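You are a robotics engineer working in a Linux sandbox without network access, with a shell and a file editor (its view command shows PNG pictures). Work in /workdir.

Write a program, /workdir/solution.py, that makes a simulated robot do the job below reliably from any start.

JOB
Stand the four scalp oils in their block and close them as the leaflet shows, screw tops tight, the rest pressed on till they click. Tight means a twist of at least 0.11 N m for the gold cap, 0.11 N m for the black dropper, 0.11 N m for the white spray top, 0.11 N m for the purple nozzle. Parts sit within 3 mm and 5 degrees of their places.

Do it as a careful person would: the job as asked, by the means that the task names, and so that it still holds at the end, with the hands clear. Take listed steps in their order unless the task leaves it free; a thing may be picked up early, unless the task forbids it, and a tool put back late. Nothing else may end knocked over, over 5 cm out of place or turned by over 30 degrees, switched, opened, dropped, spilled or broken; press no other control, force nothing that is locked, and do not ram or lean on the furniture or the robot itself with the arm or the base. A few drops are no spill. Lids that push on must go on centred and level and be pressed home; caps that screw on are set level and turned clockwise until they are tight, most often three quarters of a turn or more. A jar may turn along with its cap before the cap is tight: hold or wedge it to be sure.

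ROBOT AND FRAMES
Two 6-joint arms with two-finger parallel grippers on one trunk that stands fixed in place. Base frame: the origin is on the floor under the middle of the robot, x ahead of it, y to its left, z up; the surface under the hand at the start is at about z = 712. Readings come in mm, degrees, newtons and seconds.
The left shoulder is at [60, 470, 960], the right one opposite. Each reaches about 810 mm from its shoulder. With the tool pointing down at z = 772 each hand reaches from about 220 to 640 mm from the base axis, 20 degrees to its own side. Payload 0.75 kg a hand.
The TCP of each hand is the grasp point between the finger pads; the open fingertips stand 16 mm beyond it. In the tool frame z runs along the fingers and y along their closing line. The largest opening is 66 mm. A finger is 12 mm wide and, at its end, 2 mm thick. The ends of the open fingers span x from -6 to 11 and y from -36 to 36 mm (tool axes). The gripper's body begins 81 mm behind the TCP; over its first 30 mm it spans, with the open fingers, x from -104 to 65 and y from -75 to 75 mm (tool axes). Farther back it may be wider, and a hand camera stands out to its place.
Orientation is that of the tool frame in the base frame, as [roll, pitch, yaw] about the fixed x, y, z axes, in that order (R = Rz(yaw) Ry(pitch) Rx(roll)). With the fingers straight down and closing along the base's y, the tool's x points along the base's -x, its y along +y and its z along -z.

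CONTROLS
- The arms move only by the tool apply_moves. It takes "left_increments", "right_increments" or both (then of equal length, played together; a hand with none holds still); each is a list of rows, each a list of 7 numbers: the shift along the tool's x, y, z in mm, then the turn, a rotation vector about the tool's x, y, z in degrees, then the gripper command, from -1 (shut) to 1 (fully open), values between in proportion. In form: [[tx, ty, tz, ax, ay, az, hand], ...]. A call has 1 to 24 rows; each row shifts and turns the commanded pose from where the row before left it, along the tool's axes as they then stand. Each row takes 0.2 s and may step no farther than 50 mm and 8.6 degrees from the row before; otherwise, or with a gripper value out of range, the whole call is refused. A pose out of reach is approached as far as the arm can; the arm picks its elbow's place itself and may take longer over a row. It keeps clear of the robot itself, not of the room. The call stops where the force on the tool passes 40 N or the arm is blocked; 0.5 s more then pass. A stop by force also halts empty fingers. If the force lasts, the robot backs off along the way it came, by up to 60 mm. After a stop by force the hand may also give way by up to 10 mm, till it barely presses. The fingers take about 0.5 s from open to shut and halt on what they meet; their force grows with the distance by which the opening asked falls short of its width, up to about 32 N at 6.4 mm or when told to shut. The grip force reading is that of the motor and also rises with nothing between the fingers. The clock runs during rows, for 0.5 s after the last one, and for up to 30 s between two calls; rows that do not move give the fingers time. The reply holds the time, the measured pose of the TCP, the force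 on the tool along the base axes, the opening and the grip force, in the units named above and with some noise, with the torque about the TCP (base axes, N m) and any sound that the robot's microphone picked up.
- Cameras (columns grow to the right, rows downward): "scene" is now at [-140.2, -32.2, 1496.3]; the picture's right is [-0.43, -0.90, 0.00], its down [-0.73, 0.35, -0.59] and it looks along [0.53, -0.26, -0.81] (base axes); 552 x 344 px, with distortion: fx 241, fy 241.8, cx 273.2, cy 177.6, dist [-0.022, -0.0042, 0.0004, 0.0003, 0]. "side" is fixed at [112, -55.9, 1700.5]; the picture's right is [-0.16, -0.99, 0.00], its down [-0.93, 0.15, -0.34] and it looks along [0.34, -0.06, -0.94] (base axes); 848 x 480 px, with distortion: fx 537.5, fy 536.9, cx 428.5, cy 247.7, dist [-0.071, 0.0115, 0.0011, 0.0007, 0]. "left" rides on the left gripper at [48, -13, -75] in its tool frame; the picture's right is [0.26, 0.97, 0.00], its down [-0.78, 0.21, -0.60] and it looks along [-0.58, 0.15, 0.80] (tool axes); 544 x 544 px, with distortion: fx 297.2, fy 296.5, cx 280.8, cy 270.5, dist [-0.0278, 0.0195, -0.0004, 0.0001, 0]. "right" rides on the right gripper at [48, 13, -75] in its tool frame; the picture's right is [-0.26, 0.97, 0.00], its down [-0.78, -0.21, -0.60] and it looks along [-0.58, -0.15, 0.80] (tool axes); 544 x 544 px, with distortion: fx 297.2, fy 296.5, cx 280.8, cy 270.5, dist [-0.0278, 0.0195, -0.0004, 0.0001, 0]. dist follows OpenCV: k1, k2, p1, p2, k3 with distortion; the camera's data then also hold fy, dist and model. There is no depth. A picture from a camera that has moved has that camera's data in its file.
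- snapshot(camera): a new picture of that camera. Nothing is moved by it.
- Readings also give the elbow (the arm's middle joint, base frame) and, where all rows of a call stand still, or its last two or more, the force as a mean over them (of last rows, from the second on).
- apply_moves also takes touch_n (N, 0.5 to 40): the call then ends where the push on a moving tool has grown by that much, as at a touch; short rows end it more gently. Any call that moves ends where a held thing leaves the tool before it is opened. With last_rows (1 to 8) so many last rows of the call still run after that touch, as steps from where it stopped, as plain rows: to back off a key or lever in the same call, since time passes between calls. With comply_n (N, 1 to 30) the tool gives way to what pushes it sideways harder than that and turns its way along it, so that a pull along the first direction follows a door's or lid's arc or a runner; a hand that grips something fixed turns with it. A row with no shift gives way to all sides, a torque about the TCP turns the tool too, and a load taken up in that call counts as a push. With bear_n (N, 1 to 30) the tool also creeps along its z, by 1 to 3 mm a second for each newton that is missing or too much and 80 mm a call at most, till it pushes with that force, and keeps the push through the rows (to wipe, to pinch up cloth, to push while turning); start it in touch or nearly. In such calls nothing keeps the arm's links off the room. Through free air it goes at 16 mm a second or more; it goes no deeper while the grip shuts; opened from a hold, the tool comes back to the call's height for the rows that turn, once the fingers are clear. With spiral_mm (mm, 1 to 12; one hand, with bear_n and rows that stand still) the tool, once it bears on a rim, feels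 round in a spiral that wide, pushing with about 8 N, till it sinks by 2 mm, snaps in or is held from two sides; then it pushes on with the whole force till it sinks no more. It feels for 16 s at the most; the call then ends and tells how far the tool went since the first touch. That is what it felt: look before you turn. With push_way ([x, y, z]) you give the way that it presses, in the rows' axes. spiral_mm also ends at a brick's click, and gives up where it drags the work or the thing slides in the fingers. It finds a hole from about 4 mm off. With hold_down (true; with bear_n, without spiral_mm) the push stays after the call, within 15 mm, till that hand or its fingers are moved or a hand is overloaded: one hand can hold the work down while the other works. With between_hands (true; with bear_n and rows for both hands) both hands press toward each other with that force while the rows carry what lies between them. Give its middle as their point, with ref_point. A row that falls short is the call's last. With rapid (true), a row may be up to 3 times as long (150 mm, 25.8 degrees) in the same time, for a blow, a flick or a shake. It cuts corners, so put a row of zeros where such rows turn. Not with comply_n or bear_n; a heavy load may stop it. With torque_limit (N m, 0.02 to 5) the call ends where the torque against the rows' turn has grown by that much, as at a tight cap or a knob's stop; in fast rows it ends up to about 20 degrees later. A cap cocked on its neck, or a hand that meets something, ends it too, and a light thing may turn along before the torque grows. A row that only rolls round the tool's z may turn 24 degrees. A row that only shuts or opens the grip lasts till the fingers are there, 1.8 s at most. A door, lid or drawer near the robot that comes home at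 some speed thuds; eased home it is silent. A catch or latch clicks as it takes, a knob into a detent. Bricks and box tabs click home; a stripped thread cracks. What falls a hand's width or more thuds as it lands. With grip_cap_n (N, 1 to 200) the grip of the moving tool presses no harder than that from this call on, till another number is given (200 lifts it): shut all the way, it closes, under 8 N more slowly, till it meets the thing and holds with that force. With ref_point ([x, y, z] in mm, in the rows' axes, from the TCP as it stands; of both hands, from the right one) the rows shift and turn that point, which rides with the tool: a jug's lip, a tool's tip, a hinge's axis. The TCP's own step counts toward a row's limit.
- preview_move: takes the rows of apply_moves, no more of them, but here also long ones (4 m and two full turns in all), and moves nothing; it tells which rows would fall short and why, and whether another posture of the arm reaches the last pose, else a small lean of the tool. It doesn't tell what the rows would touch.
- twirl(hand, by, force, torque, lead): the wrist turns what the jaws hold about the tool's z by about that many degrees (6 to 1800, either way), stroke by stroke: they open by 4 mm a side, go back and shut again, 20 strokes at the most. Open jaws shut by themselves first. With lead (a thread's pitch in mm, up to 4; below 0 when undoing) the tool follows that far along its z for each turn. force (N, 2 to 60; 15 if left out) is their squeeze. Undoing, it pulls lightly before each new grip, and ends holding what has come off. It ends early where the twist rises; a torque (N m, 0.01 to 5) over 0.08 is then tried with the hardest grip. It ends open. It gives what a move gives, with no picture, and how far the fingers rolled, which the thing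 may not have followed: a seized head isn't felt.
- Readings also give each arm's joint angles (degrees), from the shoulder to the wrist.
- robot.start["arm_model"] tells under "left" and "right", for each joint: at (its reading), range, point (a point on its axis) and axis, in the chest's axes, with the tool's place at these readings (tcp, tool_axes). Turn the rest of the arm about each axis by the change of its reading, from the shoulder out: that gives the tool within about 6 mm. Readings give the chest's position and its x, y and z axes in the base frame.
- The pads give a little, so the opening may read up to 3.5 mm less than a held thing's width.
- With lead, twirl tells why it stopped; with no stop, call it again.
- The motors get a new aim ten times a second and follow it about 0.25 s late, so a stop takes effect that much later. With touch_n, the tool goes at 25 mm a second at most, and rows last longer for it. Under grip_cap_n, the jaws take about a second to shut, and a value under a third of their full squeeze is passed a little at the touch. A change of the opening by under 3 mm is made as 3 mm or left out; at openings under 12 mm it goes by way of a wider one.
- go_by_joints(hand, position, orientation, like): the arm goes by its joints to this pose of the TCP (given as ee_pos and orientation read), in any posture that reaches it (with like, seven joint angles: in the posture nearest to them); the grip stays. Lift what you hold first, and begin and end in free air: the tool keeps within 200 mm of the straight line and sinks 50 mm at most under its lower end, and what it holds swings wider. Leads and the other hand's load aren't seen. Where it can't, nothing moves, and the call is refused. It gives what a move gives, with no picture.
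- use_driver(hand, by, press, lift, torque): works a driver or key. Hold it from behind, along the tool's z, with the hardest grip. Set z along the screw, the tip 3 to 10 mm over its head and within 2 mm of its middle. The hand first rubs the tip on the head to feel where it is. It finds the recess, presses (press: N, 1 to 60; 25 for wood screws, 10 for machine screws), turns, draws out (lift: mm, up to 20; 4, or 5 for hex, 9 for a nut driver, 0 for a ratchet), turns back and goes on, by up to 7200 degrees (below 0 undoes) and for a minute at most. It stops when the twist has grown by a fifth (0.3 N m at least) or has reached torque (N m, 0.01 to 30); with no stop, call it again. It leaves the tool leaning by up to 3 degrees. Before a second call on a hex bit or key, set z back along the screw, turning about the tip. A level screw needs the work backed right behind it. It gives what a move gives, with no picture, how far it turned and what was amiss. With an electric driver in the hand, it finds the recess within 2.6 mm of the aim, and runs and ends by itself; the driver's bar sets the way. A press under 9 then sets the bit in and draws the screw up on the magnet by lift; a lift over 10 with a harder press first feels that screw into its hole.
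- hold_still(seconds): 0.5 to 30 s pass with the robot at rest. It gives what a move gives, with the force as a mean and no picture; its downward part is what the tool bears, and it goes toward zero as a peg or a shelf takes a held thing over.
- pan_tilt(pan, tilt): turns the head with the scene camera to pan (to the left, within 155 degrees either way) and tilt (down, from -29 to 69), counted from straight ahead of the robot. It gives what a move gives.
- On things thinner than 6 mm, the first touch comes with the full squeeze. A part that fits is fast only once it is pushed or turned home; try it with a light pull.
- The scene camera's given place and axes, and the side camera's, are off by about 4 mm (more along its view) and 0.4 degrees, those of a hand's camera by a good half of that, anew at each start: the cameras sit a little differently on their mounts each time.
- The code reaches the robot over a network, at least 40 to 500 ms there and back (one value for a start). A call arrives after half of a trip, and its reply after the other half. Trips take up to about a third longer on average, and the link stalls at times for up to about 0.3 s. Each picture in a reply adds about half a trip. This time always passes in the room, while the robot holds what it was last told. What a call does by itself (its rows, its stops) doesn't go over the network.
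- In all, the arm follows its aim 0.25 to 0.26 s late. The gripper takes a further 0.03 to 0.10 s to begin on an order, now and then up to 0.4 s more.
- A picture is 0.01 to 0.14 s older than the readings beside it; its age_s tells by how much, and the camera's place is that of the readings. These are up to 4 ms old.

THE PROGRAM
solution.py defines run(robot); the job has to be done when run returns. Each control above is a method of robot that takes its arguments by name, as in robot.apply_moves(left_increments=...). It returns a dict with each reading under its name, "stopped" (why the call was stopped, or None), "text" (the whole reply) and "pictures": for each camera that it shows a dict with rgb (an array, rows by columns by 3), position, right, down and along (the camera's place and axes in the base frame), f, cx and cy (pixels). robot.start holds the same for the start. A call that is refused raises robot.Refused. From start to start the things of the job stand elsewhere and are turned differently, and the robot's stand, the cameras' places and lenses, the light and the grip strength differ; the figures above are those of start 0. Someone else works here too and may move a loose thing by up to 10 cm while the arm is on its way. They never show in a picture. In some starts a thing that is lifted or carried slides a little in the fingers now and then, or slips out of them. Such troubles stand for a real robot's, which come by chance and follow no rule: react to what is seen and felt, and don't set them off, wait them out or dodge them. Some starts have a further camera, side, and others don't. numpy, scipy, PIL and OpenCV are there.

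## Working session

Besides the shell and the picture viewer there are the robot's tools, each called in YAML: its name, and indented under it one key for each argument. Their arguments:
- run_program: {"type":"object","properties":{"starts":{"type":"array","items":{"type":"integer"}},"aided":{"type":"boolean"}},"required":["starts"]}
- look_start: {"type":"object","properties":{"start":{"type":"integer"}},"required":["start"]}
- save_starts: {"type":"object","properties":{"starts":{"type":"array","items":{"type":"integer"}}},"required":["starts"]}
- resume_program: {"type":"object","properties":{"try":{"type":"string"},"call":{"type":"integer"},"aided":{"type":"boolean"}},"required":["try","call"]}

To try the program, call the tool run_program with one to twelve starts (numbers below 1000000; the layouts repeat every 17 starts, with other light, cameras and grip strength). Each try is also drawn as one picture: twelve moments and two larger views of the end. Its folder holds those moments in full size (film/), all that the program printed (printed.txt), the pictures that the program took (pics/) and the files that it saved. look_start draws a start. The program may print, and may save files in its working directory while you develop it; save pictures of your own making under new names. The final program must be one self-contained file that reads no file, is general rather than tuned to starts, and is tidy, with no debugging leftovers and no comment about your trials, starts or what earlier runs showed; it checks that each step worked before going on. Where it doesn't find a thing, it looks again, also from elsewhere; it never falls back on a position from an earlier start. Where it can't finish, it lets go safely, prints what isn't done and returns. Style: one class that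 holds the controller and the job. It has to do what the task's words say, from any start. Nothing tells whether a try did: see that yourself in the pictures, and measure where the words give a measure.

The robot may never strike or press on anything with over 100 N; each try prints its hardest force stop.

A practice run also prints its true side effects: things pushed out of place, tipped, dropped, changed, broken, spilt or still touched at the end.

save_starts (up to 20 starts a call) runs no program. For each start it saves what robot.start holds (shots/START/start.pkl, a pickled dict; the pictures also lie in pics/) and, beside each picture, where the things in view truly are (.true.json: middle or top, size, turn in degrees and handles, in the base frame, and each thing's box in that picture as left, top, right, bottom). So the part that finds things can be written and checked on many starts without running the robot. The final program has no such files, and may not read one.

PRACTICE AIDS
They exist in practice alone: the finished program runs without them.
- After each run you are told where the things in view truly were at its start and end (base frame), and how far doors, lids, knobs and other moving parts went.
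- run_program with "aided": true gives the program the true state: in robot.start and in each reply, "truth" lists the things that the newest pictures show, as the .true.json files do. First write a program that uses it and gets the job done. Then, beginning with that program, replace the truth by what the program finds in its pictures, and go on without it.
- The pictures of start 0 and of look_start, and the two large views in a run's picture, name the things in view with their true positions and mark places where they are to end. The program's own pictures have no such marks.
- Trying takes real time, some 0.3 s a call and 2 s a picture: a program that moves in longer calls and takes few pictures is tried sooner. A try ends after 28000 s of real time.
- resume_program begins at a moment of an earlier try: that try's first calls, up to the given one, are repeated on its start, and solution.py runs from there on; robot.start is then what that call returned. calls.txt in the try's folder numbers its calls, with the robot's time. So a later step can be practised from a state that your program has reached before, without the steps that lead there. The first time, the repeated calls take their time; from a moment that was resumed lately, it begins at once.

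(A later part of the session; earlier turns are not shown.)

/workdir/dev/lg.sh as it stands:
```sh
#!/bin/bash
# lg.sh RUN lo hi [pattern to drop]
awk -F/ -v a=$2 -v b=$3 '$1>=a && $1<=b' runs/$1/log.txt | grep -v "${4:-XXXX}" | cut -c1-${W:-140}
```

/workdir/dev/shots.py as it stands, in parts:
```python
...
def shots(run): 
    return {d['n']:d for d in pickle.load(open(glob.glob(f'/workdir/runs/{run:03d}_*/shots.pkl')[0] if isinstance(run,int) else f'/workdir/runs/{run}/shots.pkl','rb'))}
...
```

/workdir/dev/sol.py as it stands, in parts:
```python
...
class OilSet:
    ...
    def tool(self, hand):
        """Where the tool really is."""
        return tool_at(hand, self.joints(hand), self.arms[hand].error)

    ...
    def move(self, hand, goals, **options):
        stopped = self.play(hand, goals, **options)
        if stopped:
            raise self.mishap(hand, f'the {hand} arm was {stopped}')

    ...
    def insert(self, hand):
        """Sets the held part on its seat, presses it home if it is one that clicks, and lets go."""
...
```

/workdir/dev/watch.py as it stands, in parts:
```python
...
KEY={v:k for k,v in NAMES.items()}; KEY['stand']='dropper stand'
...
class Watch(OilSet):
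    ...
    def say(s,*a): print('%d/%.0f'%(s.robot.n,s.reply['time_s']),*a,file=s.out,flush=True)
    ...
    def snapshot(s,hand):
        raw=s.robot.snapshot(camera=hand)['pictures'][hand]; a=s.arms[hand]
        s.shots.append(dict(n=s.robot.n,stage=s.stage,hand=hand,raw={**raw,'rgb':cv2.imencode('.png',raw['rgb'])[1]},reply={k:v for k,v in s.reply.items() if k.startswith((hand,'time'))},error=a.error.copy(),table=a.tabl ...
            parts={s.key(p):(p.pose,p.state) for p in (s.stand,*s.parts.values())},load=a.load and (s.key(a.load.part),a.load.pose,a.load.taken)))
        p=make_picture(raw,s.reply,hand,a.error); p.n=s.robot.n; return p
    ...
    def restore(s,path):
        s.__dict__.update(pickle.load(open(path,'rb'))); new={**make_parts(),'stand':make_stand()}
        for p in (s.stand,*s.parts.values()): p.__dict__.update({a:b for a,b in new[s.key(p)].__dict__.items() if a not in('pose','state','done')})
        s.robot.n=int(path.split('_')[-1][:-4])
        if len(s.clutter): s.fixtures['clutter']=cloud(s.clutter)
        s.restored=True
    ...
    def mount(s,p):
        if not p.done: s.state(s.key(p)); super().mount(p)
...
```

run_program:
  starts: [35,36,37,38,40,44,45,46]
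  aided: true

```text
start 35: the program ran to its end; ended at 1786 s after 923 calls; force stops 0; side effects: none; picture: runs/028_start35/film.png
truly, at the start (base frame, mm): brown square bottle middle [572.0, 323.0, 752.0], turned -37.0 degrees; blue square bottle middle [330.0, 140.0, 752.0], turned -135.0 degrees; green square bottle middle [414.0, 160.0, 760.0], turned -90.0 degrees; pink square bottle middle [590.0, 66.0, 762.0], turned 123.0 degrees; roller ball plug middle [549.0, -108.0, 795.0], turned -5.0 degrees; gold cap middle [511.0, 268.0, 724.0], turned -167.0 degrees; black dropper middle [544.0, -163.0, 787.0], turned -5.0 degrees; white spray top middle [539.0, -218.0, 776.0], turned -5.0 degrees; clear spray cover middle [342.0, -193.0, 724.0], turned 50.0 degrees; purple nozzle middle [405.0, 42.0, 723.0], turned -129.0 degrees; red tip cap middle [322.0, -2.0, 719.0], turned 30.0 degrees; marble bottle block middle [496.0, 90.0, 729.0], turned -90.0 degrees; brass leg middle [346.0, -400.0, 765.0], turned 0.0 degrees; dropper stand middle [544.0, -163.0, 752.0], turned -95.0 degrees; brass leg middle [346.0, -450.0, 765.0], turned 0.0 degrees; brass leg middle [346.0, -500.0, 765.0], turned 0.0 degrees
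truly, at the end (base frame, mm): brown square bottle middle [496.0, 186.0, 760.0], turned -92.0 degrees; blue square bottle middle [496.0, 124.0, 760.0], turned 178.0 degrees; green square bottle middle [495.0, 60.0, 768.0], turned 0.0 degrees; pink square bottle middle [496.0, -6.0, 770.0], turned 88.0 degrees; roller ball plug middle [496.0, 186.0, 803.0], turned 76.0 degrees; gold cap middle [496.0, 186.0, 803.0], turned -19.0 degrees; black dropper middle [496.0, 124.0, 782.0], turned -107.0 degrees; white spray top middle [495.0, 60.0, 787.0], turned 169.0 degrees; clear spray cover middle [495.0, 60.0, 832.0], turned -25.0 degrees; purple nozzle middle [496.0, -6.0, 831.0], turned -110.0 degrees; red tip cap middle [496.0, -6.0, 850.0], turned 55.0 degrees; brass leg middle [346.0, -500.0, 765.0], turned 0.0 degrees; brass leg middle [346.0, -450.0, 765.0], turned 0.0 degrees; brass leg middle [346.0, -550.0, 765.0], turned 0.0 degrees; brass leg middle [346.0, -400.0, 765.0], turned 0.0 degrees; leg block middle [346.0, -475.0, 722.0], turned -90.0 degrees
1583 s: the red tip cap is not where it was
All four oils stand closed in their block.
calls 923 pics 235 sim 1786.0 real 931 cpu 105

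start 36: the program ran to its end; ended at 1519 s after 1042 calls; force stops 0; side effects: none; picture: runs/028_start36/film.png
truly, at the start (base frame, mm): brown square bottle middle [293.0, 278.0, 752.0], turned -164.0 degrees; blue square bottle middle [466.0, 391.0, 752.0], turned 19.0 degrees; green square bottle middle [328.0, 177.0, 760.0], turned -72.0 degrees; pink square bottle middle [302.0, 425.0, 762.0], turned -97.0 degrees; roller ball plug middle [468.0, -46.0, 795.0], turned -5.0 degrees; gold cap middle [352.0, -111.0, 724.0], turned -134.0 degrees; black dropper middle [464.0, -101.0, 787.0], turned -5.0 degrees; white spray top middle [460.0, -156.0, 776.0], turned -5.0 degrees; clear spray cover middle [534.0, 161.0, 724.0], turned 120.0 degrees; purple nozzle middle [354.0, -240.0, 723.0], turned -60.0 degrees; red tip cap middle [536.0, -198.0, 719.0], turned 172.0 degrees; marble bottle block middle [446.0, 140.0, 729.0], turned -90.0 degrees; dropper stand middle [464.0, -101.0, 752.0], turned -95.0 degrees; brass leg middle [296.0, -350.0, 765.0], turned 0.0 degrees; brass leg middle [296.0, -400.0, 765.0], turned 0.0 degrees
truly, at the end (base frame, mm): brown square bottle middle [446.0, 236.0, 760.0], turned 177.0 degrees; blue square bottle middle [446.0, 174.0, 760.0], turned -2.0 degrees; green square bottle middle [446.0, 110.0, 768.0], turned -92.0 degrees; pink square bottle middle [446.0, 44.0, 770.0], turned 178.0 degrees; roller ball plug middle [446.0, 236.0, 803.0], turned 58.0 degrees; gold cap middle [446.0, 236.0, 803.0], turned 136.0 degrees; black dropper middle [446.0, 174.0, 782.0], turned -117.0 degrees; white spray top middle [446.0, 110.0, 787.0], turned -86.0 degrees; clear spray cover middle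 [446.0, 110.0, 832.0], turned 102.0 degrees; purple nozzle middle [446.0, 44.0, 831.0], turned -68.0 degrees; red tip cap middle [446.0, 44.0, 850.0], turned 163.0 degrees; brass leg middle [296.0, -500.0, 765.0], turned 0.0 degrees; brass leg middle [296.0, -450.0, 765.0], turned 0.0 degrees; brass leg middle [296.0, -400.0, 765.0], turned 0.0 degrees; brass leg middle [296.0, -350.0, 765.0], turned 0.0 degrees; leg block middle [296.0, -425.0, 722.0], turned -90.0 degrees
456 s: the pink bottle left the fingers
556 s: the pink bottle left the fingers
1183 s: the clear spray cover is not where it was
All four oils stand closed in their block.
calls 1042 pics 303 sim 1518.7 real 940 cpu 133

start 37: the program ran to its end; ended at 1393 s after 974 calls; force stops 0; side effects: none; picture: runs/028_start37/film.png
truly, at the start (base frame, mm): brown square bottle middle [563.0, 222.0, 752.0], turned -43.0 degrees; blue square bottle middle [358.0, 483.0, 752.0], turned 70.0 degrees; green square bottle middle [311.0, 235.0, 760.0], turned -37.0 degrees; pink square bottle middle [335.0, 407.0, 762.0], turned 57.0 degrees; roller ball plug middle [529.0, -10.0, 795.0], turned 15.0 degrees; gold cap middle [446.0, -105.0, 724.0], turned -11.0 degrees; black dropper middle [543.0, -63.0, 787.0], turned 15.0 degrees; white spray top middle [557.0, -116.0, 776.0], turned 15.0 degrees; clear spray cover middle [356.0, -214.0, 724.0], turned -121.0 degrees; purple nozzle middle [546.0, 125.0, 723.0], turned 32.0 degrees; red tip cap middle [434.0, -40.0, 719.0], turned -10.0 degrees; marble bottle block middle [446.0, 190.0, 729.0], turned -90.0 degrees; brass leg middle [296.0, -300.0, 765.0], turned 0.0 degrees; brass leg middle [296.0, -350.0, 765.0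], turned 0.0 degrees; dropper stand middle [543.0, -63.0, 752.0], turned -75.0 degrees; leaflet middle [723.0, 87.0, 845.0], turned -91.0 degrees
truly, at the end (base frame, mm): brown square bottle middle [446.0, 286.0, 760.0], turned -3.0 degrees; blue square bottle middle [446.0, 224.0, 760.0], turned 88.0 degrees; green square bottle middle [446.0, 160.0, 768.0], turned 0.0 degrees; pink square bottle middle [446.0, 94.0, 770.0], turned 90.0 degrees; roller ball plug middle [446.0, 286.0, 803.0], turned -45.0 degrees; gold cap middle [446.0, 286.0, 803.0], turned 3.0 degrees; black dropper middle [446.0, 224.0, 782.0], turned -96.0 degrees; white spray top middle [446.0, 160.0, 787.0], turned -170.0 degrees; clear spray cover middle [446.0, 160.0, 832.0], turned 146.0 degrees; purple nozzle middle [446.0, 94.0, 831.0], turned -82.0 degrees; red tip cap middle [446.0, 94.0, 850.0], turned 113.0 degrees; brass leg middle [296.0, -450.0, 765.0], turned 0.0 degrees; brass leg middle [296.0, -400.0, 765.0], turned 0.0 degrees; brass leg middle [296.0, -350.0, 765.0], turned 0.0 degrees; copper spoon middle [296.0, -592.0, 720.0], turned 90.0 degrees; brass leg middle [296.0, -300.0, 765.0], turned 0.0 degrees
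555 s: the roller ball plug would not go on
659 s: the gold cap is not where it was
All four oils stand closed in their block.
calls 974 pics 253 sim 1392.7 real 867 cpu 112

start 38: the program ran to its end; ended at 1415 s after 943 calls; force stops 0; side effects: none; picture: runs/028_start38/film.png
truly, at the start (base frame, mm): brown square bottle middle [414.0, 138.0, 752.0], turned -163.0 degrees; blue square bottle middle [639.0, 422.0, 752.0], turned 145.0 degrees; green square bottle middle [339.0, 86.0, 760.0], turned -47.0 degrees; pink square bottle middle [300.0, 237.0, 762.0], turned 2.0 degrees; roller ball plug middle [545.0, -131.0, 795.0], turned 1.0 degrees; gold cap middle [426.0, 202.0, 724.0], turned -141.0 degrees; black dropper middle [546.0, -186.0, 787.0], turned 1.0 degrees; white spray top middle [546.0, -241.0, 776.0], turned 1.0 degrees; clear spray cover middle [405.0, 4.0, 724.0], turned 165.0 degrees; purple nozzle middle [393.0, -248.0, 723.0], turned 114.0 degrees; red tip cap middle [299.0, 10.0, 719.0], turned 80.0 degrees; dropper stand middle [546.0, -186.0, 752.0], turned -89.0 degrees; brass leg middle [346.0, -400.0, 765.0], turned 0.0 degrees; marble bottle block middle [496.0, 90.0, 729.0], turned -90.0 degrees; brass leg middle [346.0, -450.0, 765.0], turned 0.0 degrees; brass leg middle [346.0, -500.0, 765.0], turned 0.0 degrees
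truly, at the end (base frame, mm): brown square bottle middle [496.0, 186.0, 760.0], turned 177.0 degrees; blue square bottle middle [496.0, 124.0, 760.0], turned 88.0 degrees; green square bottle middle [496.0, 60.0, 768.0], turned -92.0 degrees; pink square bottle middle [496.0, -6.0, 770.0], turned 88.0 degrees; roller ball plug middle [496.0, 186.0, 803.0], turned -22.0 degrees; gold cap middle [496.0, 186.0, 803.0], turned -163.0 degrees; black dropper middle [496.0, 124.0, 782.0], turned -92.0 degrees; white spray top middle [496.0, 60.0, 787.0], turned -130.0 degrees; clear spray cover middle [496.0, 60.0, 832.0], turned 168.0 degrees; purple nozzle middle [496.0, -6.0, 831.0], turned -21.0 degrees; red tip cap middle [496.0, -6.0, 850.0], turned 83.0 degrees; brass leg middle [346.0, -500.0, 765.0], turned 0.0 degrees; brass leg middle [346.0, -450.0, 765.0], turned 0.0 degrees; brass leg middle [346.0, -550.0, 765.0], turned 0.0 degrees; brass leg middle [346.0, -400.0, 765.0], turned 0.0 degrees; leg block middle [346.0, -475.0, 722.0], turned -90.0 degrees
1161 s: the purple nozzle has slid in the fingers
All four oils stand closed in their block.
calls 943 pics 216 sim 1414.8 real 834 cpu 93

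start 40: the program ran to its end; ended at 1459 s after 871 calls; force stops 0; side effects: none; picture: runs/028_start40/film.png
truly, at the start (base frame, mm): brown square bottle middle [322.0, 32.0, 752.0], turned -76.0 degrees; blue square bottle middle [537.0, 281.0, 752.0], turned -164.0 degrees; green square bottle middle [363.0, 275.0, 760.0], turned -98.0 degrees; pink square bottle middle [350.0, 193.0, 762.0], turned -15.0 degrees; roller ball plug middle [504.0, -145.0, 795.0], turned -10.0 degrees; gold cap middle [367.0, -58.0, 724.0], turned -25.0 degrees; black dropper middle [494.0, -199.0, 787.0], turned -10.0 degrees; white spray top middle [484.0, -253.0, 776.0], turned -10.0 degrees; clear spray cover middle [405.0, -311.0, 724.0], turned -111.0 degrees; purple nozzle middle [631.0, -88.0, 723.0], turned -116.0 degrees; red tip cap middle [384.0, 106.0, 719.0], turned -109.0 degrees; dropper stand middle [494.0, -199.0, 752.0], turned -100.0 degrees; marble bottle block middle [496.0, 40.0, 729.0], turned -90.0 degrees; brass leg middle [346.0, -450.0, 765.0], turned 0.0 degrees; brass leg middle [346.0, -500.0, 765.0], turned 0.0 degrees; brass leg middle [346.0, -550.0, 765.0], turned 0.0 degrees
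truly, at the end (base frame, mm): brown square bottle middle [496.0, 136.0, 760.0], turned -93.0 degrees; blue square bottle middle [496.0, 74.0, 760.0], turned 178.0 degrees; green square bottle middle [496.0, 10.0, 768.0], turned -92.0 degrees; pink square bottle middle [496.0, -56.0, 770.0], turned 88.0 degrees; roller ball plug middle [496.0, 136.0, 803.0], turned -28.0 degrees; gold cap middle [496.0, 136.0, 803.0], turned -50.0 degrees; black dropper middle [496.0, 74.0, 782.0], turned -98.0 degrees; white spray top middle [496.0, 10.0, 787.0], turned 113.0 degrees; clear spray cover middle [496.0, 10.0, 832.0], turned -46.0 degrees; purple nozzle middle [496.0, -56.0, 831.0], turned -33.0 degrees; red tip cap middle [496.0, -56.0, 850.0], turned 66.0 degrees; brass leg middle [346.0, -500.0, 765.0], turned 0.0 degrees; brass leg middle [346.0, -450.0, 765.0], turned 0.0 degrees; brass leg middle [346.0, -550.0, 765.0], turned 0.0 degrees; brass leg middle [346.0, -600.0, 765.0], turned 0.0 degrees; leg block middle [346.0, -525.0, 722.0], turned -90.0 degrees
All four oils stand closed in their block.
calls 871 pics 207 sim 1458.9 real 838 cpu 94

start 44: the program ran to its end; ended at 1369 s after 862 calls; force stops 0; side effects: none; picture: runs/028_start44/film.png
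truly, at the start (base frame, mm): brown square bottle middle [237.0, 14.0, 752.0], turned -114.0 degrees; blue square bottle middle [504.0, 350.0, 752.0], turned -113.0 degrees; green square bottle middle [449.0, 444.0, 760.0], turned 98.0 degrees; pink square bottle middle [306.0, 324.0, 762.0], turned 42.0 degrees; roller ball plug middle [567.0, -119.0, 795.0], turned -19.0 degrees; gold cap middle [531.0, 17.0, 724.0], turned -53.0 degrees; black dropper middle [549.0, -171.0, 787.0], turned -19.0 degrees; white spray top middle [531.0, -223.0, 776.0], turned -19.0 degrees; clear spray cover middle [324.0, -274.0, 724.0], turned -29.0 degrees; purple nozzle middle [257.0, -96.0, 723.0], turned 62.0 degrees; red tip cap middle [359.0, -131.0, 719.0], turned -59.0 degrees; marble bottle block middle [446.0, 90.0, 729.0], turned -90.0 degrees; dropper stand middle [549.0, -171.0, 752.0], turned -109.0 degrees; brass leg middle [296.0, -400.0, 765.0], turned 0.0 degrees; brass leg middle [296.0, -450.0, 765.0], turned 0.0 degrees; brass leg middle [296.0, -500.0, 765.0], turned 0.0 degrees
truly, at the end (base frame, mm): brown square bottle middle [446.0, 186.0, 760.0], turned -93.0 degrees; blue square bottle middle [446.0, 124.0, 760.0], turned 178.0 degrees; green square bottle middle [446.0, 60.0, 768.0], turned -1.0 degrees; pink square bottle middle [446.0, -6.0, 770.0], turned -1.0 degrees; roller ball plug middle [446.0, 186.0, 803.0], turned 11.0 degrees; gold cap middle [446.0, 186.0, 803.0], turned 128.0 degrees; black dropper middle [446.0, 124.0, 782.0], turned -132.0 degrees; white spray top middle [446.0, 60.0, 787.0], turned -137.0 degrees; clear spray cover middle [446.0, 60.0, 832.0], turned 32.0 degrees; purple nozzle middle [446.0, -6.0, 831.0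], turned -100.0 degrees; red tip cap middle [446.0, -6.0, 850.0], turned -172.0 degrees; brass leg middle [296.0, -500.0, 765.0], turned 0.0 degrees; brass leg middle [296.0, -450.0, 765.0], turned 0.0 degrees; brass leg middle [296.0, -550.0, 765.0], turned 0.0 degrees; brass leg middle [296.0, -400.0, 765.0], turned 0.0 degrees; leg block middle [296.0, -475.0, 722.0], turned -90.0 degrees
All four oils stand closed in their block.
calls 862 pics 212 sim 1368.8 real 806 cpu 94

start 45: the program ran to its end; ended at 1447 s after 922 calls; force stops 0; side effects: none; picture: runs/028_start45/film.png
truly, at the start (base frame, mm): brown square bottle middle [376.0, 182.0, 752.0], turned -112.0 degrees; blue square bottle middle [571.0, 323.0, 752.0], turned -82.0 degrees; green square bottle middle [311.0, 144.0, 760.0], turned 75.0 degrees; pink square bottle middle [395.0, 283.0, 762.0], turned -167.0 degrees; roller ball plug middle [435.0, -237.0, 795.0], turned -7.0 degrees; gold cap middle [518.0, -305.0, 724.0], turned -103.0 degrees; black dropper middle [429.0, -292.0, 787.0], turned -7.0 degrees; white spray top middle [422.0, -346.0, 776.0], turned -7.0 degrees; clear spray cover middle [523.0, -72.0, 724.0], turned 128.0 degrees; purple nozzle middle [549.0, -139.0, 723.0], turned -18.0 degrees; red tip cap middle [364.0, 56.0, 719.0], turned -67.0 degrees; dropper stand middle [429.0, -292.0, 752.0], turned -97.0 degrees; marble bottle block middle [446.0, -10.0, 729.0], turned -90.0 degrees; brass leg middle [296.0, -500.0, 765.0], turned 0.0 degrees; brass leg middle [296.0, -550.0, 765.0], turned 0.0 degrees
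truly, at the end (base frame, mm): brown square bottle middle [446.0, 86.0, 760.0], turned -91.0 degrees; blue square bottle middle [446.0, 24.0, 760.0], turned -92.0 degrees; green square bottle middle [446.0, -40.0, 768.0], turned -92.0 degrees; pink square bottle middle [446.0, -106.0, 770.0], turned -91.0 degrees; roller ball plug middle [446.0, 86.0, 803.0], turned 59.0 degrees; gold cap middle [446.0, 86.0, 803.0], turned -3.0 degrees; black dropper middle [446.0, 24.0, 782.0], turned -123.0 degrees; white spray top middle [446.0, -40.0, 787.0], turned -138.0 degrees; clear spray cover middle [446.0, -40.0, 832.0], turned 118.0 degrees; purple nozzle middle [446.0, -106.0, 831.0], turned -33.0 degrees; red tip cap middle [446.0, -106.0, 850.0], turned -147.0 degrees; brass leg middle [296.0, -500.0, 765.0], turned 0.0 degrees; brass leg middle [296.0, -550.0, 765.0], turned 0.0 degrees; brass leg middle [296.0, -600.0, 765.0], turned 0.0 degrees; brass leg middle [296.0, -650.0, 765.0], turned 0.0 degrees; leg block middle [296.0, -575.0, 722.0], turned -90.0 degrees
All four oils stand closed in their block.
calls 922 pics 216 sim 1447.4 real 873 cpu 109

start 46: the program ran to its end; ended at 1381 s after 848 calls; force stops 0; side effects: none; picture: runs/028_start46/film.png
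truly, at the start (base frame, mm): brown square bottle middle [554.0, 313.0, 752.0], turned -77.0 degrees; blue square bottle middle [322.0, 462.0, 752.0], turned -21.0 degrees; green square bottle middle [535.0, 80.0, 760.0], turned 175.0 degrees; pink square bottle middle [467.0, 453.0, 762.0], turned -84.0 degrees; roller ball plug middle [539.0, -46.0, 795.0], turned 2.0 degrees; gold cap middle [292.0, 90.0, 724.0], turned -101.0 degrees; black dropper middle [541.0, -101.0, 787.0], turned 2.0 degrees; white spray top middle [542.0, -156.0, 776.0], turned 2.0 degrees; clear spray cover middle [246.0, -99.0, 724.0], turned -130.0 degrees; purple nozzle middle [352.0, 53.0, 723.0], turned -123.0 degrees; red tip cap middle [236.0, 74.0, 719.0], turned -134.0 degrees; white bowl middle [456.0, -850.0, 744.0], turned 0.0 degrees; warmer base middle [446.0, -660.0, 722.0], turned -90.0 degrees; red candle cup middle [296.0, -785.0, 727.0], turned 0.0 degrees; beeswax candle middle [296.0, -865.0, 732.0], turned 0.0 degrees; copper spoon middle [296.0, -642.0, 720.0], turned 90.0 degrees
truly, at the end (base frame, mm): brown square bottle middle [446.0, 236.0, 760.0], turned -93.0 degrees; blue square bottle middle [446.0, 174.0, 760.0], turned -2.0 degrees; green square bottle middle [446.0, 110.0, 768.0], turned 179.0 degrees; pink square bottle middle [446.0, 44.0, 770.0], turned -92.0 degrees; roller ball plug middle [446.0, 236.0, 803.0], turned 94.0 degrees; gold cap middle [446.0, 236.0, 803.0], turned -80.0 degrees; black dropper middle [446.0, 174.0, 782.0], turned -102.0 degrees; white spray top middle [446.0, 110.0, 787.0], turned 144.0 degrees; clear spray cover middle [446.0, 110.0, 832.0], turned -103.0 degrees; purple nozzle middle [446.0, 44.0, 831.0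], turned -108.0 degrees; red tip cap middle [446.0, 44.0, 850.0], turned 75.0 degrees; brass leg middle [296.0, -500.0, 765.0], turned 0.0 degrees; brass leg middle [296.0, -450.0, 765.0], turned 0.0 degrees; brass leg middle [296.0, -400.0, 765.0], turned 0.0 degrees; brass leg middle [296.0, -350.0, 765.0], turned 0.0 degrees; leg block middle [296.0, -425.0, 722.0], turned -90.0 degrees
All four oils stand closed in their block.
calls 848 pics 206 sim 1380.6 real 802 cpu 91
```

```bash
cd /workdir; cat tmp/turns.py; for r in runs/028_*; do echo $r $(python3 tmp/turns.py $(basename $r) | tr '\n' ' ' | cut -c1-200); done; grep -a "FAILED\|thud\|crack\|push_home" runs/028_*/log.txt | cut -c6-150
```

```text
import sys; sys.path.insert(0,'/workdir/dev')
from shots import *
S=shots(int(sys.argv[1]) if sys.argv[1].isdigit() else sys.argv[1])
for cap,b in (('gold','brown'),('dropper','blue'),('spray','green'),('nozzle','pink')):
    L=[(n,d['stage'],d['seen'][KEY[cap]]['yaw'],d['seen'][KEY[b]]['yaw'],d['seen'][KEY[cap]]['centre'][2]) for n,d in S.items() if d['stage'] in('screw '+cap,'inspect '+cap) and KEY[cap] in d['seen'] and KEY[b] in d['seen']]
    if L: print(cap,L,'turn',360+((L[0][2]-L[0][3])-(L[-1][2]-L[-1][3]))%360)
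runs/028_start35 gold [(455, 'screw gold', 156.0, -90.0, 807.0), (491, 'inspect gold', -19.0, -92.0, 803.0), (493, 'inspect gold', -19.0, -92.0, 803.0)] turn 533.0 dropper [(534, 'screw dropper', 75.0, -180.0, 786.0),
runs/028_start36 gold [(605, 'screw gold', -45.0, -180.0, 808.0), (639, 'inspect gold', 136.0, 177.0, 803.0), (641, 'inspect gold', 136.0, 177.0, 803.0)] turn 536.0 dropper [(682, 'screw dropper', 65.0, 0.0, 786.0), (
runs/028_start37 gold [(560, 'screw gold', -174.0, 0.0, 807.0), (595, 'inspect gold', 3.0, -3.0, 803.0), (597, 'inspect gold', 3.0, -3.0, 803.0)] turn 540.0 dropper [(641, 'screw dropper', 85.0, 90.0, 786.0), (678, 'i
runs/028_start38 gold [(440, 'screw gold', 19.0, -180.0, 807.0), (477, 'inspect gold', -163.0, 177.0, 803.0), (479, 'inspect gold', -163.0, 177.0, 803.0)] turn 539.0 dropper [(559, 'screw dropper', 89.0, 90.0, 786.0),
runs/028_start40 gold [(468, 'screw gold', 132.0, -91.0, 807.0), (506, 'inspect gold', -50.0, -93.0, 803.0), (508, 'inspect gold', -50.0, -93.0, 803.0)] turn 540.0 dropper [(549, 'screw dropper', 84.0, 180.0, 786.0),
runs/028_start44 gold [(466, 'screw gold', -49.0, -90.0, 807.0), (504, 'inspect gold', 128.0, -93.0, 803.0), (506, 'inspect gold', 128.0, -93.0, 803.0)] turn 540.0 dropper [(559, 'screw dropper', 50.0, 180.0, 786.0),
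runs/028_start45 gold [(506, 'screw gold', 178.0, -90.0, 807.0), (544, 'inspect gold', -3.0, -91.0, 803.0), (546, 'inspect gold', -3.0, -91.0, 803.0)] turn 540.0 dropper [(624, 'screw dropper', 60.0, -90.0, 786.0), (6
runs/028_start46 gold [(436, 'screw gold', 103.0, -90.0, 807.0), (470, 'inspect gold', -80.0, -93.0, 803.0), (472, 'inspect gold', -80.0, -93.0, 803.0)] turn 540.0 dropper [(519, 'screw dropper', 80.0, 0.0, 786.0), (5
028_start35/log.txt:813/1583 FAILED Failed('the red tip cap is not where it was') ['mount', 'mount', 'transfer', 'pick', 'pick', 'refit', 'refit'
028_start36/log.txt:281/453   ! apply_moves ['heard: thud'] stopped in row 9 (left hand): the held thing left the tool; the commanded pose is now
028_start36/log.txt:281/456 FAILED Failed('the pink bottle left the fingers') ['mount', 'mount', 'transfer', 'insert', 'insert', 'bring', 'travel
028_start36/log.txt:354/556 FAILED Failed('the pink bottle left the fingers') ['mount', 'mount', 'transfer', 'insert', 'insert', 'bring', 'travel
028_start36/log.txt:808/1183 FAILED Failed('the clear spray cover is not where it was') ['mount', 'mount', 'transfer', 'pick', 'pick', 'refit', '
028_start37/log.txt:374/555 FAILED Failed('the roller ball plug would not go on') ['mount', 'mount', 'transfer', 'insert', 'insert', 'pass_gate']
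028_start37/log.txt:460/659 FAILED Failed('the gold cap is not where it was') ['mount', 'mount', 'transfer', 'pick', 'pick', 'refit', 'refit']
028_start38/log.txt:772/1161 FAILED Failed('the purple nozzle has slid in the fingers') ['mount', 'mount', 'transfer', 'insert', 'insert', 'aim_a
```

```bash
cd /workdir; cat > tmp/turns.py <<'E'
import sys,glob,pickle; sys.path.insert(0,'/workdir/dev')
from shots import *
for run in sorted(glob.glob('/workdir/runs/%s*/shots.pkl'%sys.argv[1])):
    S=shots(run.split('/')[-2]); out=[]
    for cap,b in (('gold','brown'),('dropper','blue'),('spray','green'),('nozzle','pink')):
        L=[(n,d['stage'],d['seen'][KEY[cap]]['yaw'],d['seen'][KEY[b]]['yaw'],d['seen'][KEY[cap]]['centre'][2]) for n,d in S.items() if d['stage'] in('screw '+cap,'inspect '+cap) and KEY[cap] in d['seen'] and KEY[b] in d['seen']]
        if L: out.append('%s %.0f'%(cap,360+((L[0][2]-L[0][3])-(L[-1][2]-L[-1][3]))%360))
    print(run.split('/')[-2],out)
E
python3 tmp/turns.py 028; grep -a -B7 "tighten" runs/028_start35/log.txt | cut -c1-150 | head -18;  grep -ah "tighten" runs/028_*/log.txt | cut -d' ' -f3- | cut -c1-100; W=160 dev/lg.sh 028_start36 268 420 "off \|sight"|head -50
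```

```text
028_start35 ['gold 533', 'dropper 540', 'spray 540', 'nozzle 540']
028_start36 ['gold 536', 'dropper 540', 'spray 539', 'nozzle 540']
028_start37 ['gold 540', 'dropper 539', 'spray 539', 'nozzle 540']
028_start38 ['gold 539', 'dropper 539', 'spray 540', 'nozzle 540']
028_start40 ['gold 540', 'dropper 540', 'spray 540', 'nozzle 540']
028_start44 ['gold 540', 'dropper 540', 'spray 541', 'nozzle 541']
028_start45 ['gold 540', 'dropper 541', 'spray 541', 'nozzle 540']
028_start46 ['gold 540', 'dropper 540', 'spray 540', 'nozzle 540']
461/880   stroke -165 gap 24.3 [0.12, 0.06, 0.03]
465/897   stroke -165 gap 24.3 [-0.02, -0.2, 0.02]
469/915   stroke -165 gap 23.7 [0.01, 0.05, 0.08]
474/925   ! apply_moves  stopped in row 6 (left hand): the torque grew by the amount asked; the commanded pose is n
474/928   stroke -31 gap 24.3 [-0.03, 0.03, 0.03]
479/935   ! apply_moves  stopped in row 3 (left hand): the torque grew by the amount asked; the commanded pose is n
479/936   stroke -9 gap 23.7 [0.0, 0.09, -0.17]
485/945   tighten [0.04, 0.23] 32.4
--
539/1039   stroke -165 gap 24.0 [0.2, 0.21, 0.04]
544/1058   stroke -165 gap 24.9 [-0.14, -0.04, 0.05]
549/1074   stroke -165 gap 24.3 [-0.09, -0.17, 0.01]
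553/1084   ! apply_moves  stopped in row 8 (left hand): the torque grew by the amount asked; the commanded pose is n
553/1086   stroke -47 gap 24.9 [-0.04, 0.02, 0.01]
559/1095   ! apply_moves  stopped in row 3 (left hand): the torque grew by the amount asked; the commanded pose is n
559/1096   stroke -5 gap 24.6 [0.04, 0.17, 0.0]
565/1104   tighten [0.04, 0.44] 32.9
--
 tighten [0.04, 0.23] 32.4
 tighten [0.04, 0.44] 32.9
 tighten [0.08, 0.16, 0.23, 0.34] 31.6
 tighten [0.23, 0.3, 0.31, 0.2, 0.21, 0.4, 0.5] 30.7
 tighten [0.02, 0.21] 32.4
 tighten [0.03, 0.18, 0.2, 0.35] 31.5
 tighten [-0.01, 0.21] 32.6
 tighten [0.1, 0.24, 0.34] 31.7
 tighten [-0.01, 0.14, 0.34] 24.9
 tighten [0.0, 0.13, 0.19] 23.6
 tighten [0.0, 0.23] 24.3
 tighten [0.09, 0.19, 0.26, 0.47] 24.9
 tighten [0.05, 0.14, 0.1, 0.1, 0.27] 23.3
 tighten [0.06, 0.18, 0.12, 0.16, 0.2, 0.36] 23.9
 tighten [0.14, 0.25, 0.23, 0.14, 0.18, 0.1, 0.27, 0.34] 23.5
 tighten [0.29, 0.29, 0.25, 0.2, 0.16, 0.26, 0.42, 0.32] 23.6
 tighten [0.03, 0.11, 0.1, 0.21, 0.43] 30.4
 tighten [0.08, 0.27] 32.5
 tighten [0.22, 0.4] 32.9
 tighten [0.16, 0.41] 32.7
 tighten [0.05, 0.18, 0.06, 0.19, 0.27] 28.6
 tighten [0.1, 0.24, 0.22, 0.27, 0.24, 0.19, 0.29] 30.1
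 tighten [-0.01, 0.26] 31.8
 tighten [0.12, 0.28, 0.2, 0.14, 0.27, 0.43] 29.7
 tighten [0.07, 0.19, 0.34] 29.1
 tighten [0.11, 0.37] 29.5
 tighten [0.08, 0.23, 0.26, 0.27] 29.4
 tighten [0.1, 0.19, 0.25, 0.32] 28.8
 tighten [-0.01, 0.15, 0.31] 32.5
 tighten [0.02, 0.36] 32.8
 tighten [0.06, 0.34] 32.5
 tighten [0.09, 0.21, 0.19, 0.19, 0.29] 30.9
271/441   seat green [-0.4 -0.9 -0.1]
271/441 seated green -0.6 err [ 0.7  0.6 -0.8] tilt 1/0 
271/441 == state pink
271/441 plan pink left lean 15 w 42 set [442.  45. 720.] cost 4.3 0.1s
273/445   refit s1.31 v1.00 [-0.3 -0.1  0.2] err [ 0.5 -0.1  0.5] tilt 0/0 
275/447   refit s1.31 v1.00 [ 0.   0.1 -0.1] err [0.5 0.  0.5] tilt 0/0 
277/448   refit s1.32 v0.96 [ 0.1 -0.1  0.1] err [ 0.6 -0.2  0.6] tilt 0/0 
280/453 picked gap 41.2 32.3
281/453   ! apply_moves ['heard: thud'] stopped in row 9 (left hand): the held thing left the tool; the commanded pose is now the 
281/456 FAILED Failed('the pink bottle left the fingers') ['mount', 'mount', 'transfer', 'insert', 'insert', 'bring', 'travel', 'move', 'play', 'play', 'lose']
281/456 MAKE SAFE NoneType: None
284/460 == state survey
339/526 clutter 12253 bare 294
345/539 located pink lying err [ 0.6  0.6 -0.1] tilt 90/90 dyaw -0
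345/539 == state pink
345/539 plan pink left lean 90 w 42 set [442.  45. 720.] cost 10.0 1.6s
347/545   refit s1.50 v0.86 [-0.2 -0.   0.3] err [0.4 0.6 0.2] tilt 90/90 dyaw -0
349/547   refit s1.47 v0.82 [ 0.1 -0.2  0.1] err [0.5 0.3 0.3] tilt 90/90 dyaw -0
351/548   refit s1.50 v0.72 [-0.  -0.1  0.3] err [0.5 0.3 0.7] tilt 90/90 dyaw -0
353/552 picked gap 41.2 32.3
354/552   ! apply_moves  stopped in row 15 (left hand): the held thing left the tool; the commanded pose is now the
354/556 FAILED Failed('the pink bottle left the fingers') ['mount', 'mount', 'transfer', 'insert', 'insert', 'bring', 'travel', 'move', 'play', 'play', 'lose']
354/556 MAKE SAFE NoneType: None
357/560 == state survey
412/628 clutter 11765 bare 330
418/645 located pink lying err [ 0.6  0.2 -0.5] tilt 90/90 dyaw 90
418/645 == state pink
418/645 plan pink left lean 80 w 42 set [442.  45. 720.] cost 7.1 0.1s
420/650   refit s1.43 v0.87 [-0.2 -0.2  0.2] err [ 0.4 -0.  -0.3] tilt 90/90 dyaw 90
```

```bash
cd /workdir; grep -a "== state" runs/028_start35/log.txt | tr '\n' ';'; cat > solution.py <<'E'
import sys; sys.path.insert(0,'/workdir/dev')
from watch import *
class T(Watch):
    def rel(s,hand,tag):
        s.snapshot(hand); a,b=s.seen.get(KEY[s.cap[0]]),s.seen.get(KEY[s.cap[1]])
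        s.say('REL',tag,a and a['yaw'],b and b['yaw'],a and a['centre'][2],s.reply[hand+'_torque'],'tool %.1f'%(np.arctan2(s.tool(hand)[1,1],s.tool(hand)[0,1])/DEG))
    def play(s,h,goals,**kw):
        r=super().play(h,goals,**kw)
        if 'torque_limit' in kw: s.rel(h,'stroke')
        return r
    def tighten(s,hand,goals):
        s.rel(hand,'before')
        for goal in np.stack([(goals[:8] + goals[1:9]) / 2, goals[1:9]], 1).reshape(-1, 6):
            s.move(hand,[goal],push=3,rest=0); s.rel(hand,'step')
def run(robot):
    s=T(robot); s.restore(sorted(glob.glob('/workdir/runs/028_start35/state_*.pkl'),key=lambda p:abs(int(p.split('_')[-1][:-4])-CALL))[0])
    s.cap=('gold','brown'); s.mount(s.parts['gold'])
    s.cap=('dropper','blue'); s.mount(s.parts['dropper'])
E
n=$(grep -a "== state gold" runs/028_start35/log.txt | cut -d/ -f1); echo "CALL=$n" >> solution.py; echo $n
```

```text
46/127 == state survey;158/402 == state fetch;158/402 == state brown;194/466 == state blue;237/528 == state green;295/614 == state pink;350/697 == state plug;408/796 == state gold;493/959 == state dropper;573/1118 == state spray;662/1295 == state cover;706/1371 == state nozzle;808/1570 == state tip;815/1587 == state survey;876/1698 == state tip;408
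```

resume_program:
  try: "028_start35"
  call: 408
  aided: true

```text
start 35: the program ran to its end; ended at 1211 s after 256 calls; force stops 0; side effects: none; picture: runs/029_start35/film.png
truly, at the start (base frame, mm): brown square bottle middle [572.0, 323.0, 752.0], turned -37.0 degrees; blue square bottle middle [330.0, 140.0, 752.0], turned -135.0 degrees; green square bottle middle [414.0, 160.0, 760.0], turned -90.0 degrees; pink square bottle middle [590.0, 66.0, 762.0], turned 123.0 degrees; roller ball plug middle [549.0, -108.0, 795.0], turned -5.0 degrees; gold cap middle [511.0, 268.0, 724.0], turned -167.0 degrees; black dropper middle [544.0, -163.0, 787.0], turned -5.0 degrees; white spray top middle [539.0, -218.0, 776.0], turned -5.0 degrees; clear spray cover middle [342.0, -193.0, 724.0], turned 50.0 degrees; purple nozzle middle [405.0, 42.0, 723.0], turned -129.0 degrees; red tip cap middle [322.0, -2.0, 719.0], turned 30.0 degrees; marble bottle block middle [496.0, 90.0, 729.0], turned -90.0 degrees; brass leg middle [346.0, -400.0, 765.0], turned 0.0 degrees; dropper stand middle [544.0, -163.0, 752.0], turned -95.0 degrees; brass leg middle [346.0, -450.0, 765.0], turned 0.0 degrees; brass leg middle [346.0, -500.0, 765.0], turned 0.0 degrees
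truly, at the end (base frame, mm): brown square bottle middle [496.0, 186.0, 760.0], turned -93.0 degrees; blue square bottle middle [496.0, 124.0, 760.0], turned 178.0 degrees; green square bottle middle [496.0, 60.0, 768.0], turned 1.0 degrees; pink square bottle middle [496.0, -6.0, 770.0], turned 90.0 degrees; roller ball plug middle [496.0, 186.0, 803.0], turned 75.0 degrees; gold cap middle [496.0, 186.0, 803.0], turned -25.0 degrees; black dropper middle [496.0, 124.0, 782.0], turned -103.0 degrees; white spray top middle [539.0, -218.0, 776.0], turned -5.0 degrees; clear spray cover middle [342.0, -193.0, 724.0], turned 50.0 degrees; purple nozzle middle [405.0, 42.0, 723.0], turned -129.0 degrees; red tip cap middle [322.0, -2.0, 719.0], turned 30.0 degrees; marble bottle block middle [496.0, 90.0, 729.0], turned -90.0 degrees; brass leg middle [346.0, -500.0, 765.0], turned 0.0 degrees; brass leg middle [346.0, -450.0, 765.0], turned 0.0 degrees; brass leg middle [346.0, -550.0, 765.0], turned 0.0 degrees; brass leg middle [346.0, -400.0, 765.0], turned 0.0 degrees
```

```bash
cd /workdir; grep -a "REL\|heard\|seated" runs/029_start35/log.txt | cut -c1-110
```

```text
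467/881 seated gold 3.3 err [ 0.4  0.  -0.8] tilt 0/0 
472/893 REL stroke -9.0 -92.0 806.0 [0.0, 0.06, 0.05] tool -74.6
478/912 REL stroke -173.0 -92.0 805.0 [0.17, 0.22, 0.0] tool -75.0
483/929 REL stroke 21.0 -90.0 803.0 [-0.02, 0.05, 0.05] tool -74.8
488/942 REL stroke -10.0 -89.0 803.0 [0.0, 0.0, -0.02] tool 58.0
494/951 REL stroke -21.0 -90.0 804.0 [0.02, 0.05, 0.02] tool 71.2
500/959 REL before -21.0 -90.0 803.0 [0.06, 0.09, 0.01] tool 89.9
502/961 REL step -24.0 -93.0 803.0 [-0.07, -0.09, 0.05] tool 86.8
504/963 REL step -25.0 -93.0 803.0 [0.2, 0.08, 0.35] tool 84.7
506/965 REL step -25.0 -93.0 803.0 [-0.04, -0.12, 0.27] tool 80.6
508/967 REL step -25.0 -93.0 803.0 [-0.03, -0.14, 0.26] tool 76.7
510/969 REL step -25.0 -93.0 803.0 [-0.08, -0.12, 0.16] tool 72.2
512/971 REL step -25.0 -93.0 803.0 [-0.08, -0.13, 0.15] tool 68.3
514/973 REL step -25.0 -93.0 803.0 [-0.06, -0.15, 0.29] tool 65.7
516/974 REL step -26.0 -93.0 803.0 [0.02, -0.06, 0.42] tool 62.9
518/976 REL step -26.0 -93.0 803.0 [0.02, -0.04, 0.57] tool 60.2
520/978 REL step -26.0 -93.0 803.0 [-0.06, -0.13, 0.45] tool 55.7
522/980 REL step -26.0 -93.0 803.0 [0.06, 0.17, 0.43] tool 51.5
524/982 REL step -25.0 -93.0 803.0 [0.17, 0.07, 0.36] tool 46.9
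526/984 REL step -25.0 -93.0 803.0 [0.08, 0.01, 0.29] tool 43.2
528/986 REL step -25.0 -93.0 803.0 [0.12, 0.11, 0.23] tool 38.7
530/988 REL step -25.0 -93.0 803.0 [0.07, 0.1, 0.12] tool 34.5
532/990 REL step -25.0 -93.0 803.0 [-0.04, -0.19, 0.19] tool 30.9
540/1004 seated gold 0.4 err [0.5 0.5 0.2] tilt 0/0 
589/1082 seated dropper 3.6 err [ 0.5 -0.2 -0.9] tilt 1/0 
596/1096 REL stroke -85.0 178.0 785.0 [-0.03, -0.03, -0.03] tool -74.9
603/1118 REL stroke 111.0 178.0 784.0 [-0.18, -0.17, -0.01] tool -74.9
608/1136 REL stroke -53.0 178.0 782.0 [-0.03, 0.09, 0.01] tool -74.9
613/1149 REL stroke -92.0 -180.0 782.0 [-0.07, -0.05, 0.0] tool 50.2
619/1158 REL stroke -98.0 -178.0 782.0 [0.02, 0.13, -0.17] tool 81.1
624/1165 REL before -100.0 -180.0 782.0 [0.05, 0.08, -0.03] tool 90.1
626/1167 REL step -102.0 178.0 784.0 [-0.04, -0.13, 0.25] tool 87.4
628/1169 REL step -103.0 177.0 784.0 [0.17, 0.11, 0.45] tool 85.1
630/1171 REL step -103.0 177.0 784.0 [0.13, 0.14, 0.45] tool 81.5
632/1173 REL step -103.0 177.0 784.0 [0.04, 0.04, 0.37] tool 77.3
634/1174 REL step -103.0 177.0 784.0 [-0.03, -0.04, 0.28] tool 73.1
636/1176 REL step -103.0 178.0 784.0 [-0.01, 0.04, 0.19] tool 68.4
638/1178 REL step -103.0 177.0 784.0 [0.01, 0.06, 0.26] tool 65.2
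640/1180 REL step -103.0 177.0 783.0 [0.03, 0.03, 0.3] tool 61.7
642/1182 REL step -103.0 177.0 783.0 [-0.01, -0.06, 0.43] tool 59.2
644/1184 REL step -103.0 177.0 783.0 [0.01, -0.04, 0.43] tool 55.3
646/1186 REL step -103.0 177.0 783.0 [-0.01, -0.05, 0.4] tool 51.5
648/1188 REL step -103.0 177.0 783.0 [-0.02, -0.03, 0.42] tool 47.4
650/1190 REL step -103.0 177.0 782.0 [-0.07, -0.15, 0.29] tool 43.0
652/1192 REL step -103.0 177.0 782.0 [-0.09, -0.11, 0.33] tool 39.3
654/1194 REL step -103.0 177.0 782.0 [0.19, 0.08, 0.26] tool 35.5
656/1196 REL step -103.0 177.0 782.0 [-0.06, 0.06, 0.3] tool 31.7
664/1210 seated dropper 0.6 err [0.7 0.3 0.1] tilt 0/0 
```

```bash
cd /workdir; n=$(grep -a "plan plug" runs/028_start37/log.txt | head -1 | cut -d/ -f1); dev/lg.sh 028_start37 $n 440 "off \|loosen\|refit" | head -60; dev/lg.sh 028_start38 735 800 "off \|loosen\|refit"; grep -ah "stroke -" runs/028*/log.txt | awk '{printf "%s ", $3} END {print ""}'
```

```text
320/508   seat pink [-0.2 -0.8 -0.2]
320/508 seated pink 0.3 err [-0.1  0.5  0.1] tilt 0/0 
320/508 == state plug
320/508 plan plug left lean 35 w 16 set [448. 285. 801.] cost 5.0 0.0s
328/517 picked gap 15.2 19.6
330/521   load s0.85 [-0.   0.1 -0.2]  err [-0.3  0.9 -0.5] tilt 0/0 
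332/522   load s0.82 [-0.4  0.7 -0.9]  err [ 0.1  0.4 -0.4] tilt 1/0 
334/524   load s0.84 [-0.6  1.2 -1.7]  err [ 0.7  1.5 -0.7] tilt 2/0 
335/524   load s0.93 [-0.9  1.6 -2.4]  err [ 1.   1.9 -0.8] tilt 3/0 
335/524   seat plug [-0.3  0.5 -0.5]
338/527   load s0.97 [-0.9  1.6 -2.4]  err [ 1.3  2.4 -1.3] tilt 0/2 
338/527   seat plug [-0.4  0.5 -0.6]
343/531     sink False 4.4:[ 1.5 -0.8  6.1]
345/532   load s0.97 [-0.6  1.5 -5.5]  err [ 1.2  2.4 -1.2] tilt 3/3 
345/532   seat plug [-0.4  0.4 -0.4]
348/535     sink False 4.4:[-0.2 -0.   5.8]
350/536   load s1.05 [-0.8  2.  -4.8]  err [ 0.9  2.3 -1.9] tilt 0/6 
350/536   seat plug [-0.3  0.4 -0.5]
358/542     sink False 4.4:[ 0.5 -0.5  5.7] 2.1:[ 1.2 -0.7  5.8]
360/543   load s0.96 [ 0.1  1.8 -9.9]  err [ 0.9  2.7 -1.7] tilt 5/5 
360/543   seat plug [-0.3  0.5 -0.5]
368/550     sink False 4.4:[0.6 0.  4.5] 2.1:[1.4 0.  4.6]
370/551   load s1.01 [-0.1  1.8 -7.9]  err [ 0.5  2.3 -2.6] tilt 2/13 
370/551   seat plug [-0.3  0.4 -0.4]
374/555     sink False 4.4:[0.2 0.  5.5] 2.1:[0.8 0.1 5.3]
374/555 FAILED Failed('the roller ball plug would not go on') ['mount', 'mount', 'transfer', 'insert', 'insert', 'pass_gate']
374/555 MAKE SAFE NoneType: None
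377/558   load s0.98 [-0.9  1.7 -2.7]  err [ 1.5  2.6 -1.7] tilt 5/12 
379/562   load s0.85 [-0.9  1.7 -2.1]  err [ 2.  -1.2 -2. ] tilt 1/7 
387/568     sink False 1.5:[ 1.5 -0.3  5.4]
391/573 == state plug
391/573 plan plug left lean 35 w 16 set [448. 285. 801.] cost 5.0 0.0s
404/584 picked gap 15.2 17.9
406/587   load s0.75 [ 0.7  0.1 -0.2]  err [ 0.2  0.1 -0.8] tilt 0/0 
408/588   load s0.66 [ 0.8 -0.  -0.7]  err [ 0.4 -0.6 -1.3] tilt 1/1 
410/591   load s0.75 [ 1.  -0.4 -0.9]  err [ 0.3  0.4 -0.7] tilt 1/1 
411/591   load s0.76 [ 1.  -0.6 -1. ]  err [ 0.3  0.5 -0.6] tilt 1/1 
411/591   seat plug [ 0.8 -0.4 -1.1]
416/595   load s0.69 [ 1.  -0.6 -1.2]  err [ 0.7  0.7 -0.5] tilt 0/1 
416/595   seat plug [ 0.8 -0.4 -1.1]
420/599     sink True 4.4:[ 0.5 -0.3  5.7] 2.1:[-0.6  0.2  1.9]
422/601     sink False 0.5:[-0.2 -0.4  1. ] -2.0:[ 0.4 -1.   1. ]
423/601   load s0.65 [ 1.  -0.6 -1.2]  err [ 0.7  0.3 -1.2] tilt 0/1 
424/603     push 20 [-0.1  1.5 -0.6] [-0.1, 1.1, 13.3]
425/604     push 27 [-0.5  0.5 -2.6] [1.9, -1.1, 16.4]
426/604   ! apply_moves ['heard: snap'] 
426/605     push 32 [-0.7  0.6 -1.8] [3.3, -1.6, 19.0]
426/605 press True [-1.3  2.5 -5.1] [3.3, -1.6, 19.0]
430/610 inserted plug
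434/618   seat plug [-0.2  0.7 -0.5]
434/618 seated plug 0.3 err [ 0.5  0.6 -0.1] tilt 1/0 
434/618 == state gold
434/618 plan gold right lean 80 w 25 lying [ 256. -127.  724.] cost 9.7 5.1s
740/1116     sink True 16.5:[-0.2  0.1 16.5] 14.2:[-0.5  0.1 14.2] 10.7:[-0.1 -0.3 10.7] 4.7:[ 0.3 -0.4  4.8]
742/1118     sink False 0.5:[ 0.4 -0.7  0.7] -2.0:[ 1.3 -0.9  0.5]
743/1118   load s1.34 [ 1.2 -2.5 -0.5]  err [-0.1  0.5 -0.1] tilt 0/1 
744/1120     push 10 [ 0.4 -0.2 -0.5] [-3.3, 3.2, 8.4]
745/1120   ! apply_moves ['heard: snap'] 
745/1121     push 14 [-0.7  0.6 -0.9] [-2.5, 1.9, 9.3]
745/1121 press True [-0.3  0.4 -1.4] [-2.5, 1.9, 9.3]
749/1126 inserted cover
753/1133   seat cover [0.1 0.1 0.1]
753/1133 seated cover 0.0 err [0.1 0.2 0.1] tilt 0/0 
753/1133 == state nozzle
753/1133 plan nozzle right lean 95 w 30 set [504.  -1. 811.] cost 8.2 0.1s
764/1149 picked gap 29.1 24.4
767/1157   load s0.77 [-0.4  0.4  0.6]  err [-1.3  0.4 -0.7] tilt 1/1 
769/1158   load s0.74 [-0.3  0.3  0.7]  err [-1.5  0.1 -0.4] tilt 1/1 
771/1161   load s0.76 [-0.3  0.3  0.7]  err [-1.5  0.5 -0.8] tilt 1/0 
772/1161   load s0.75 [-0.3  0.3  0.7]  err [-1.5  0.5 -0.8] tilt 1/0 
772/1161   seat nozzle [-1.5 -0.4 -1. ]
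772/1161 FAILED Failed('the purple nozzle has slid in the fingers') ['mount', 'mount', 'transfer', 'insert', 'insert', 'aim_at_seat']
772/1161 MAKE SAFE NoneType: None
774/1164   load s0.77 [-0.3  0.3  0.8]  err [-0.8  0.4 -0.9] tilt 1/0 
777/1171   load s0.80 [-0.3  0.3  0.8]  err [-0.9 -0.5  0.5] tilt 110/110 dyaw 1
781/1175     sink False 1.5:[-0.1 -0.4  1.5] -1.0:[-0.  -0.3 -0.5] -3.5:[ 1.1  0.2 -0.3]
785/1180 == state nozzle
785/1180 plan nozzle right lean -60 w 30 set [504.  -1. 811.] cost 6.2 0.1s
794/1195 picked gap 29.1 24.7
797/1202   load s0.81 [-0.1 -0.8  1.7]  err [-0.8 -0.3 -0.1] tilt 2/2 
799/1204   load s0.80 [ 0.1 -1.1  2.1]  err [-0.2 -0.1  0.2] tilt 2/2 
-165 -165 -165 -31 -9 -165 -165 -165 -47 -5 -90 -90 -90 -90 -90 -81 -6 -90 -91 -90 -90 -90 -85 -5 -164 -165 -165 -32 -8 -165 -165 -165 -35 -8 -165 -164 -165 -41 -6 -120 -120 -120 -120 -47 -8 -165 -165 -165 -36 -11 -165 -165 -165 -34 -12 -165 -165 -165 -38 -7 -165 -165 -165 -31 -8 -164 -164 -165 -36 -9 -165 -165 -165 -38 -11 -90 -90 -90 -90 -90 -89 -4 -60 -60 -60 -59 -60 -60 -60 -60 -59 -3 -14 -165 -165 -165 -37 -6 -120 -120 -120 -120 -59 -5 -90 -90 -90 -90 -90 -89 -10 -120 -120 -120 -120 -51 -10 -165 -165 -165 -37 -7 -165 -165 -165 -33 -13 -165 -164 -165 -34 -8 -90 -91 -90 -90 -90 -88 -5 -165 -165 -165 -37 -6 -120 -120 -120 -120 -64 -5 -120 -119 -120 -120 -47 -9 -165 -164 -164 -33 -9 -164 -165 -165 -40 -7 -164 -165 -165 -36 -7 -165 -165 -164 -38 -7 -120 -120 -120 -120 -45 -10 
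```

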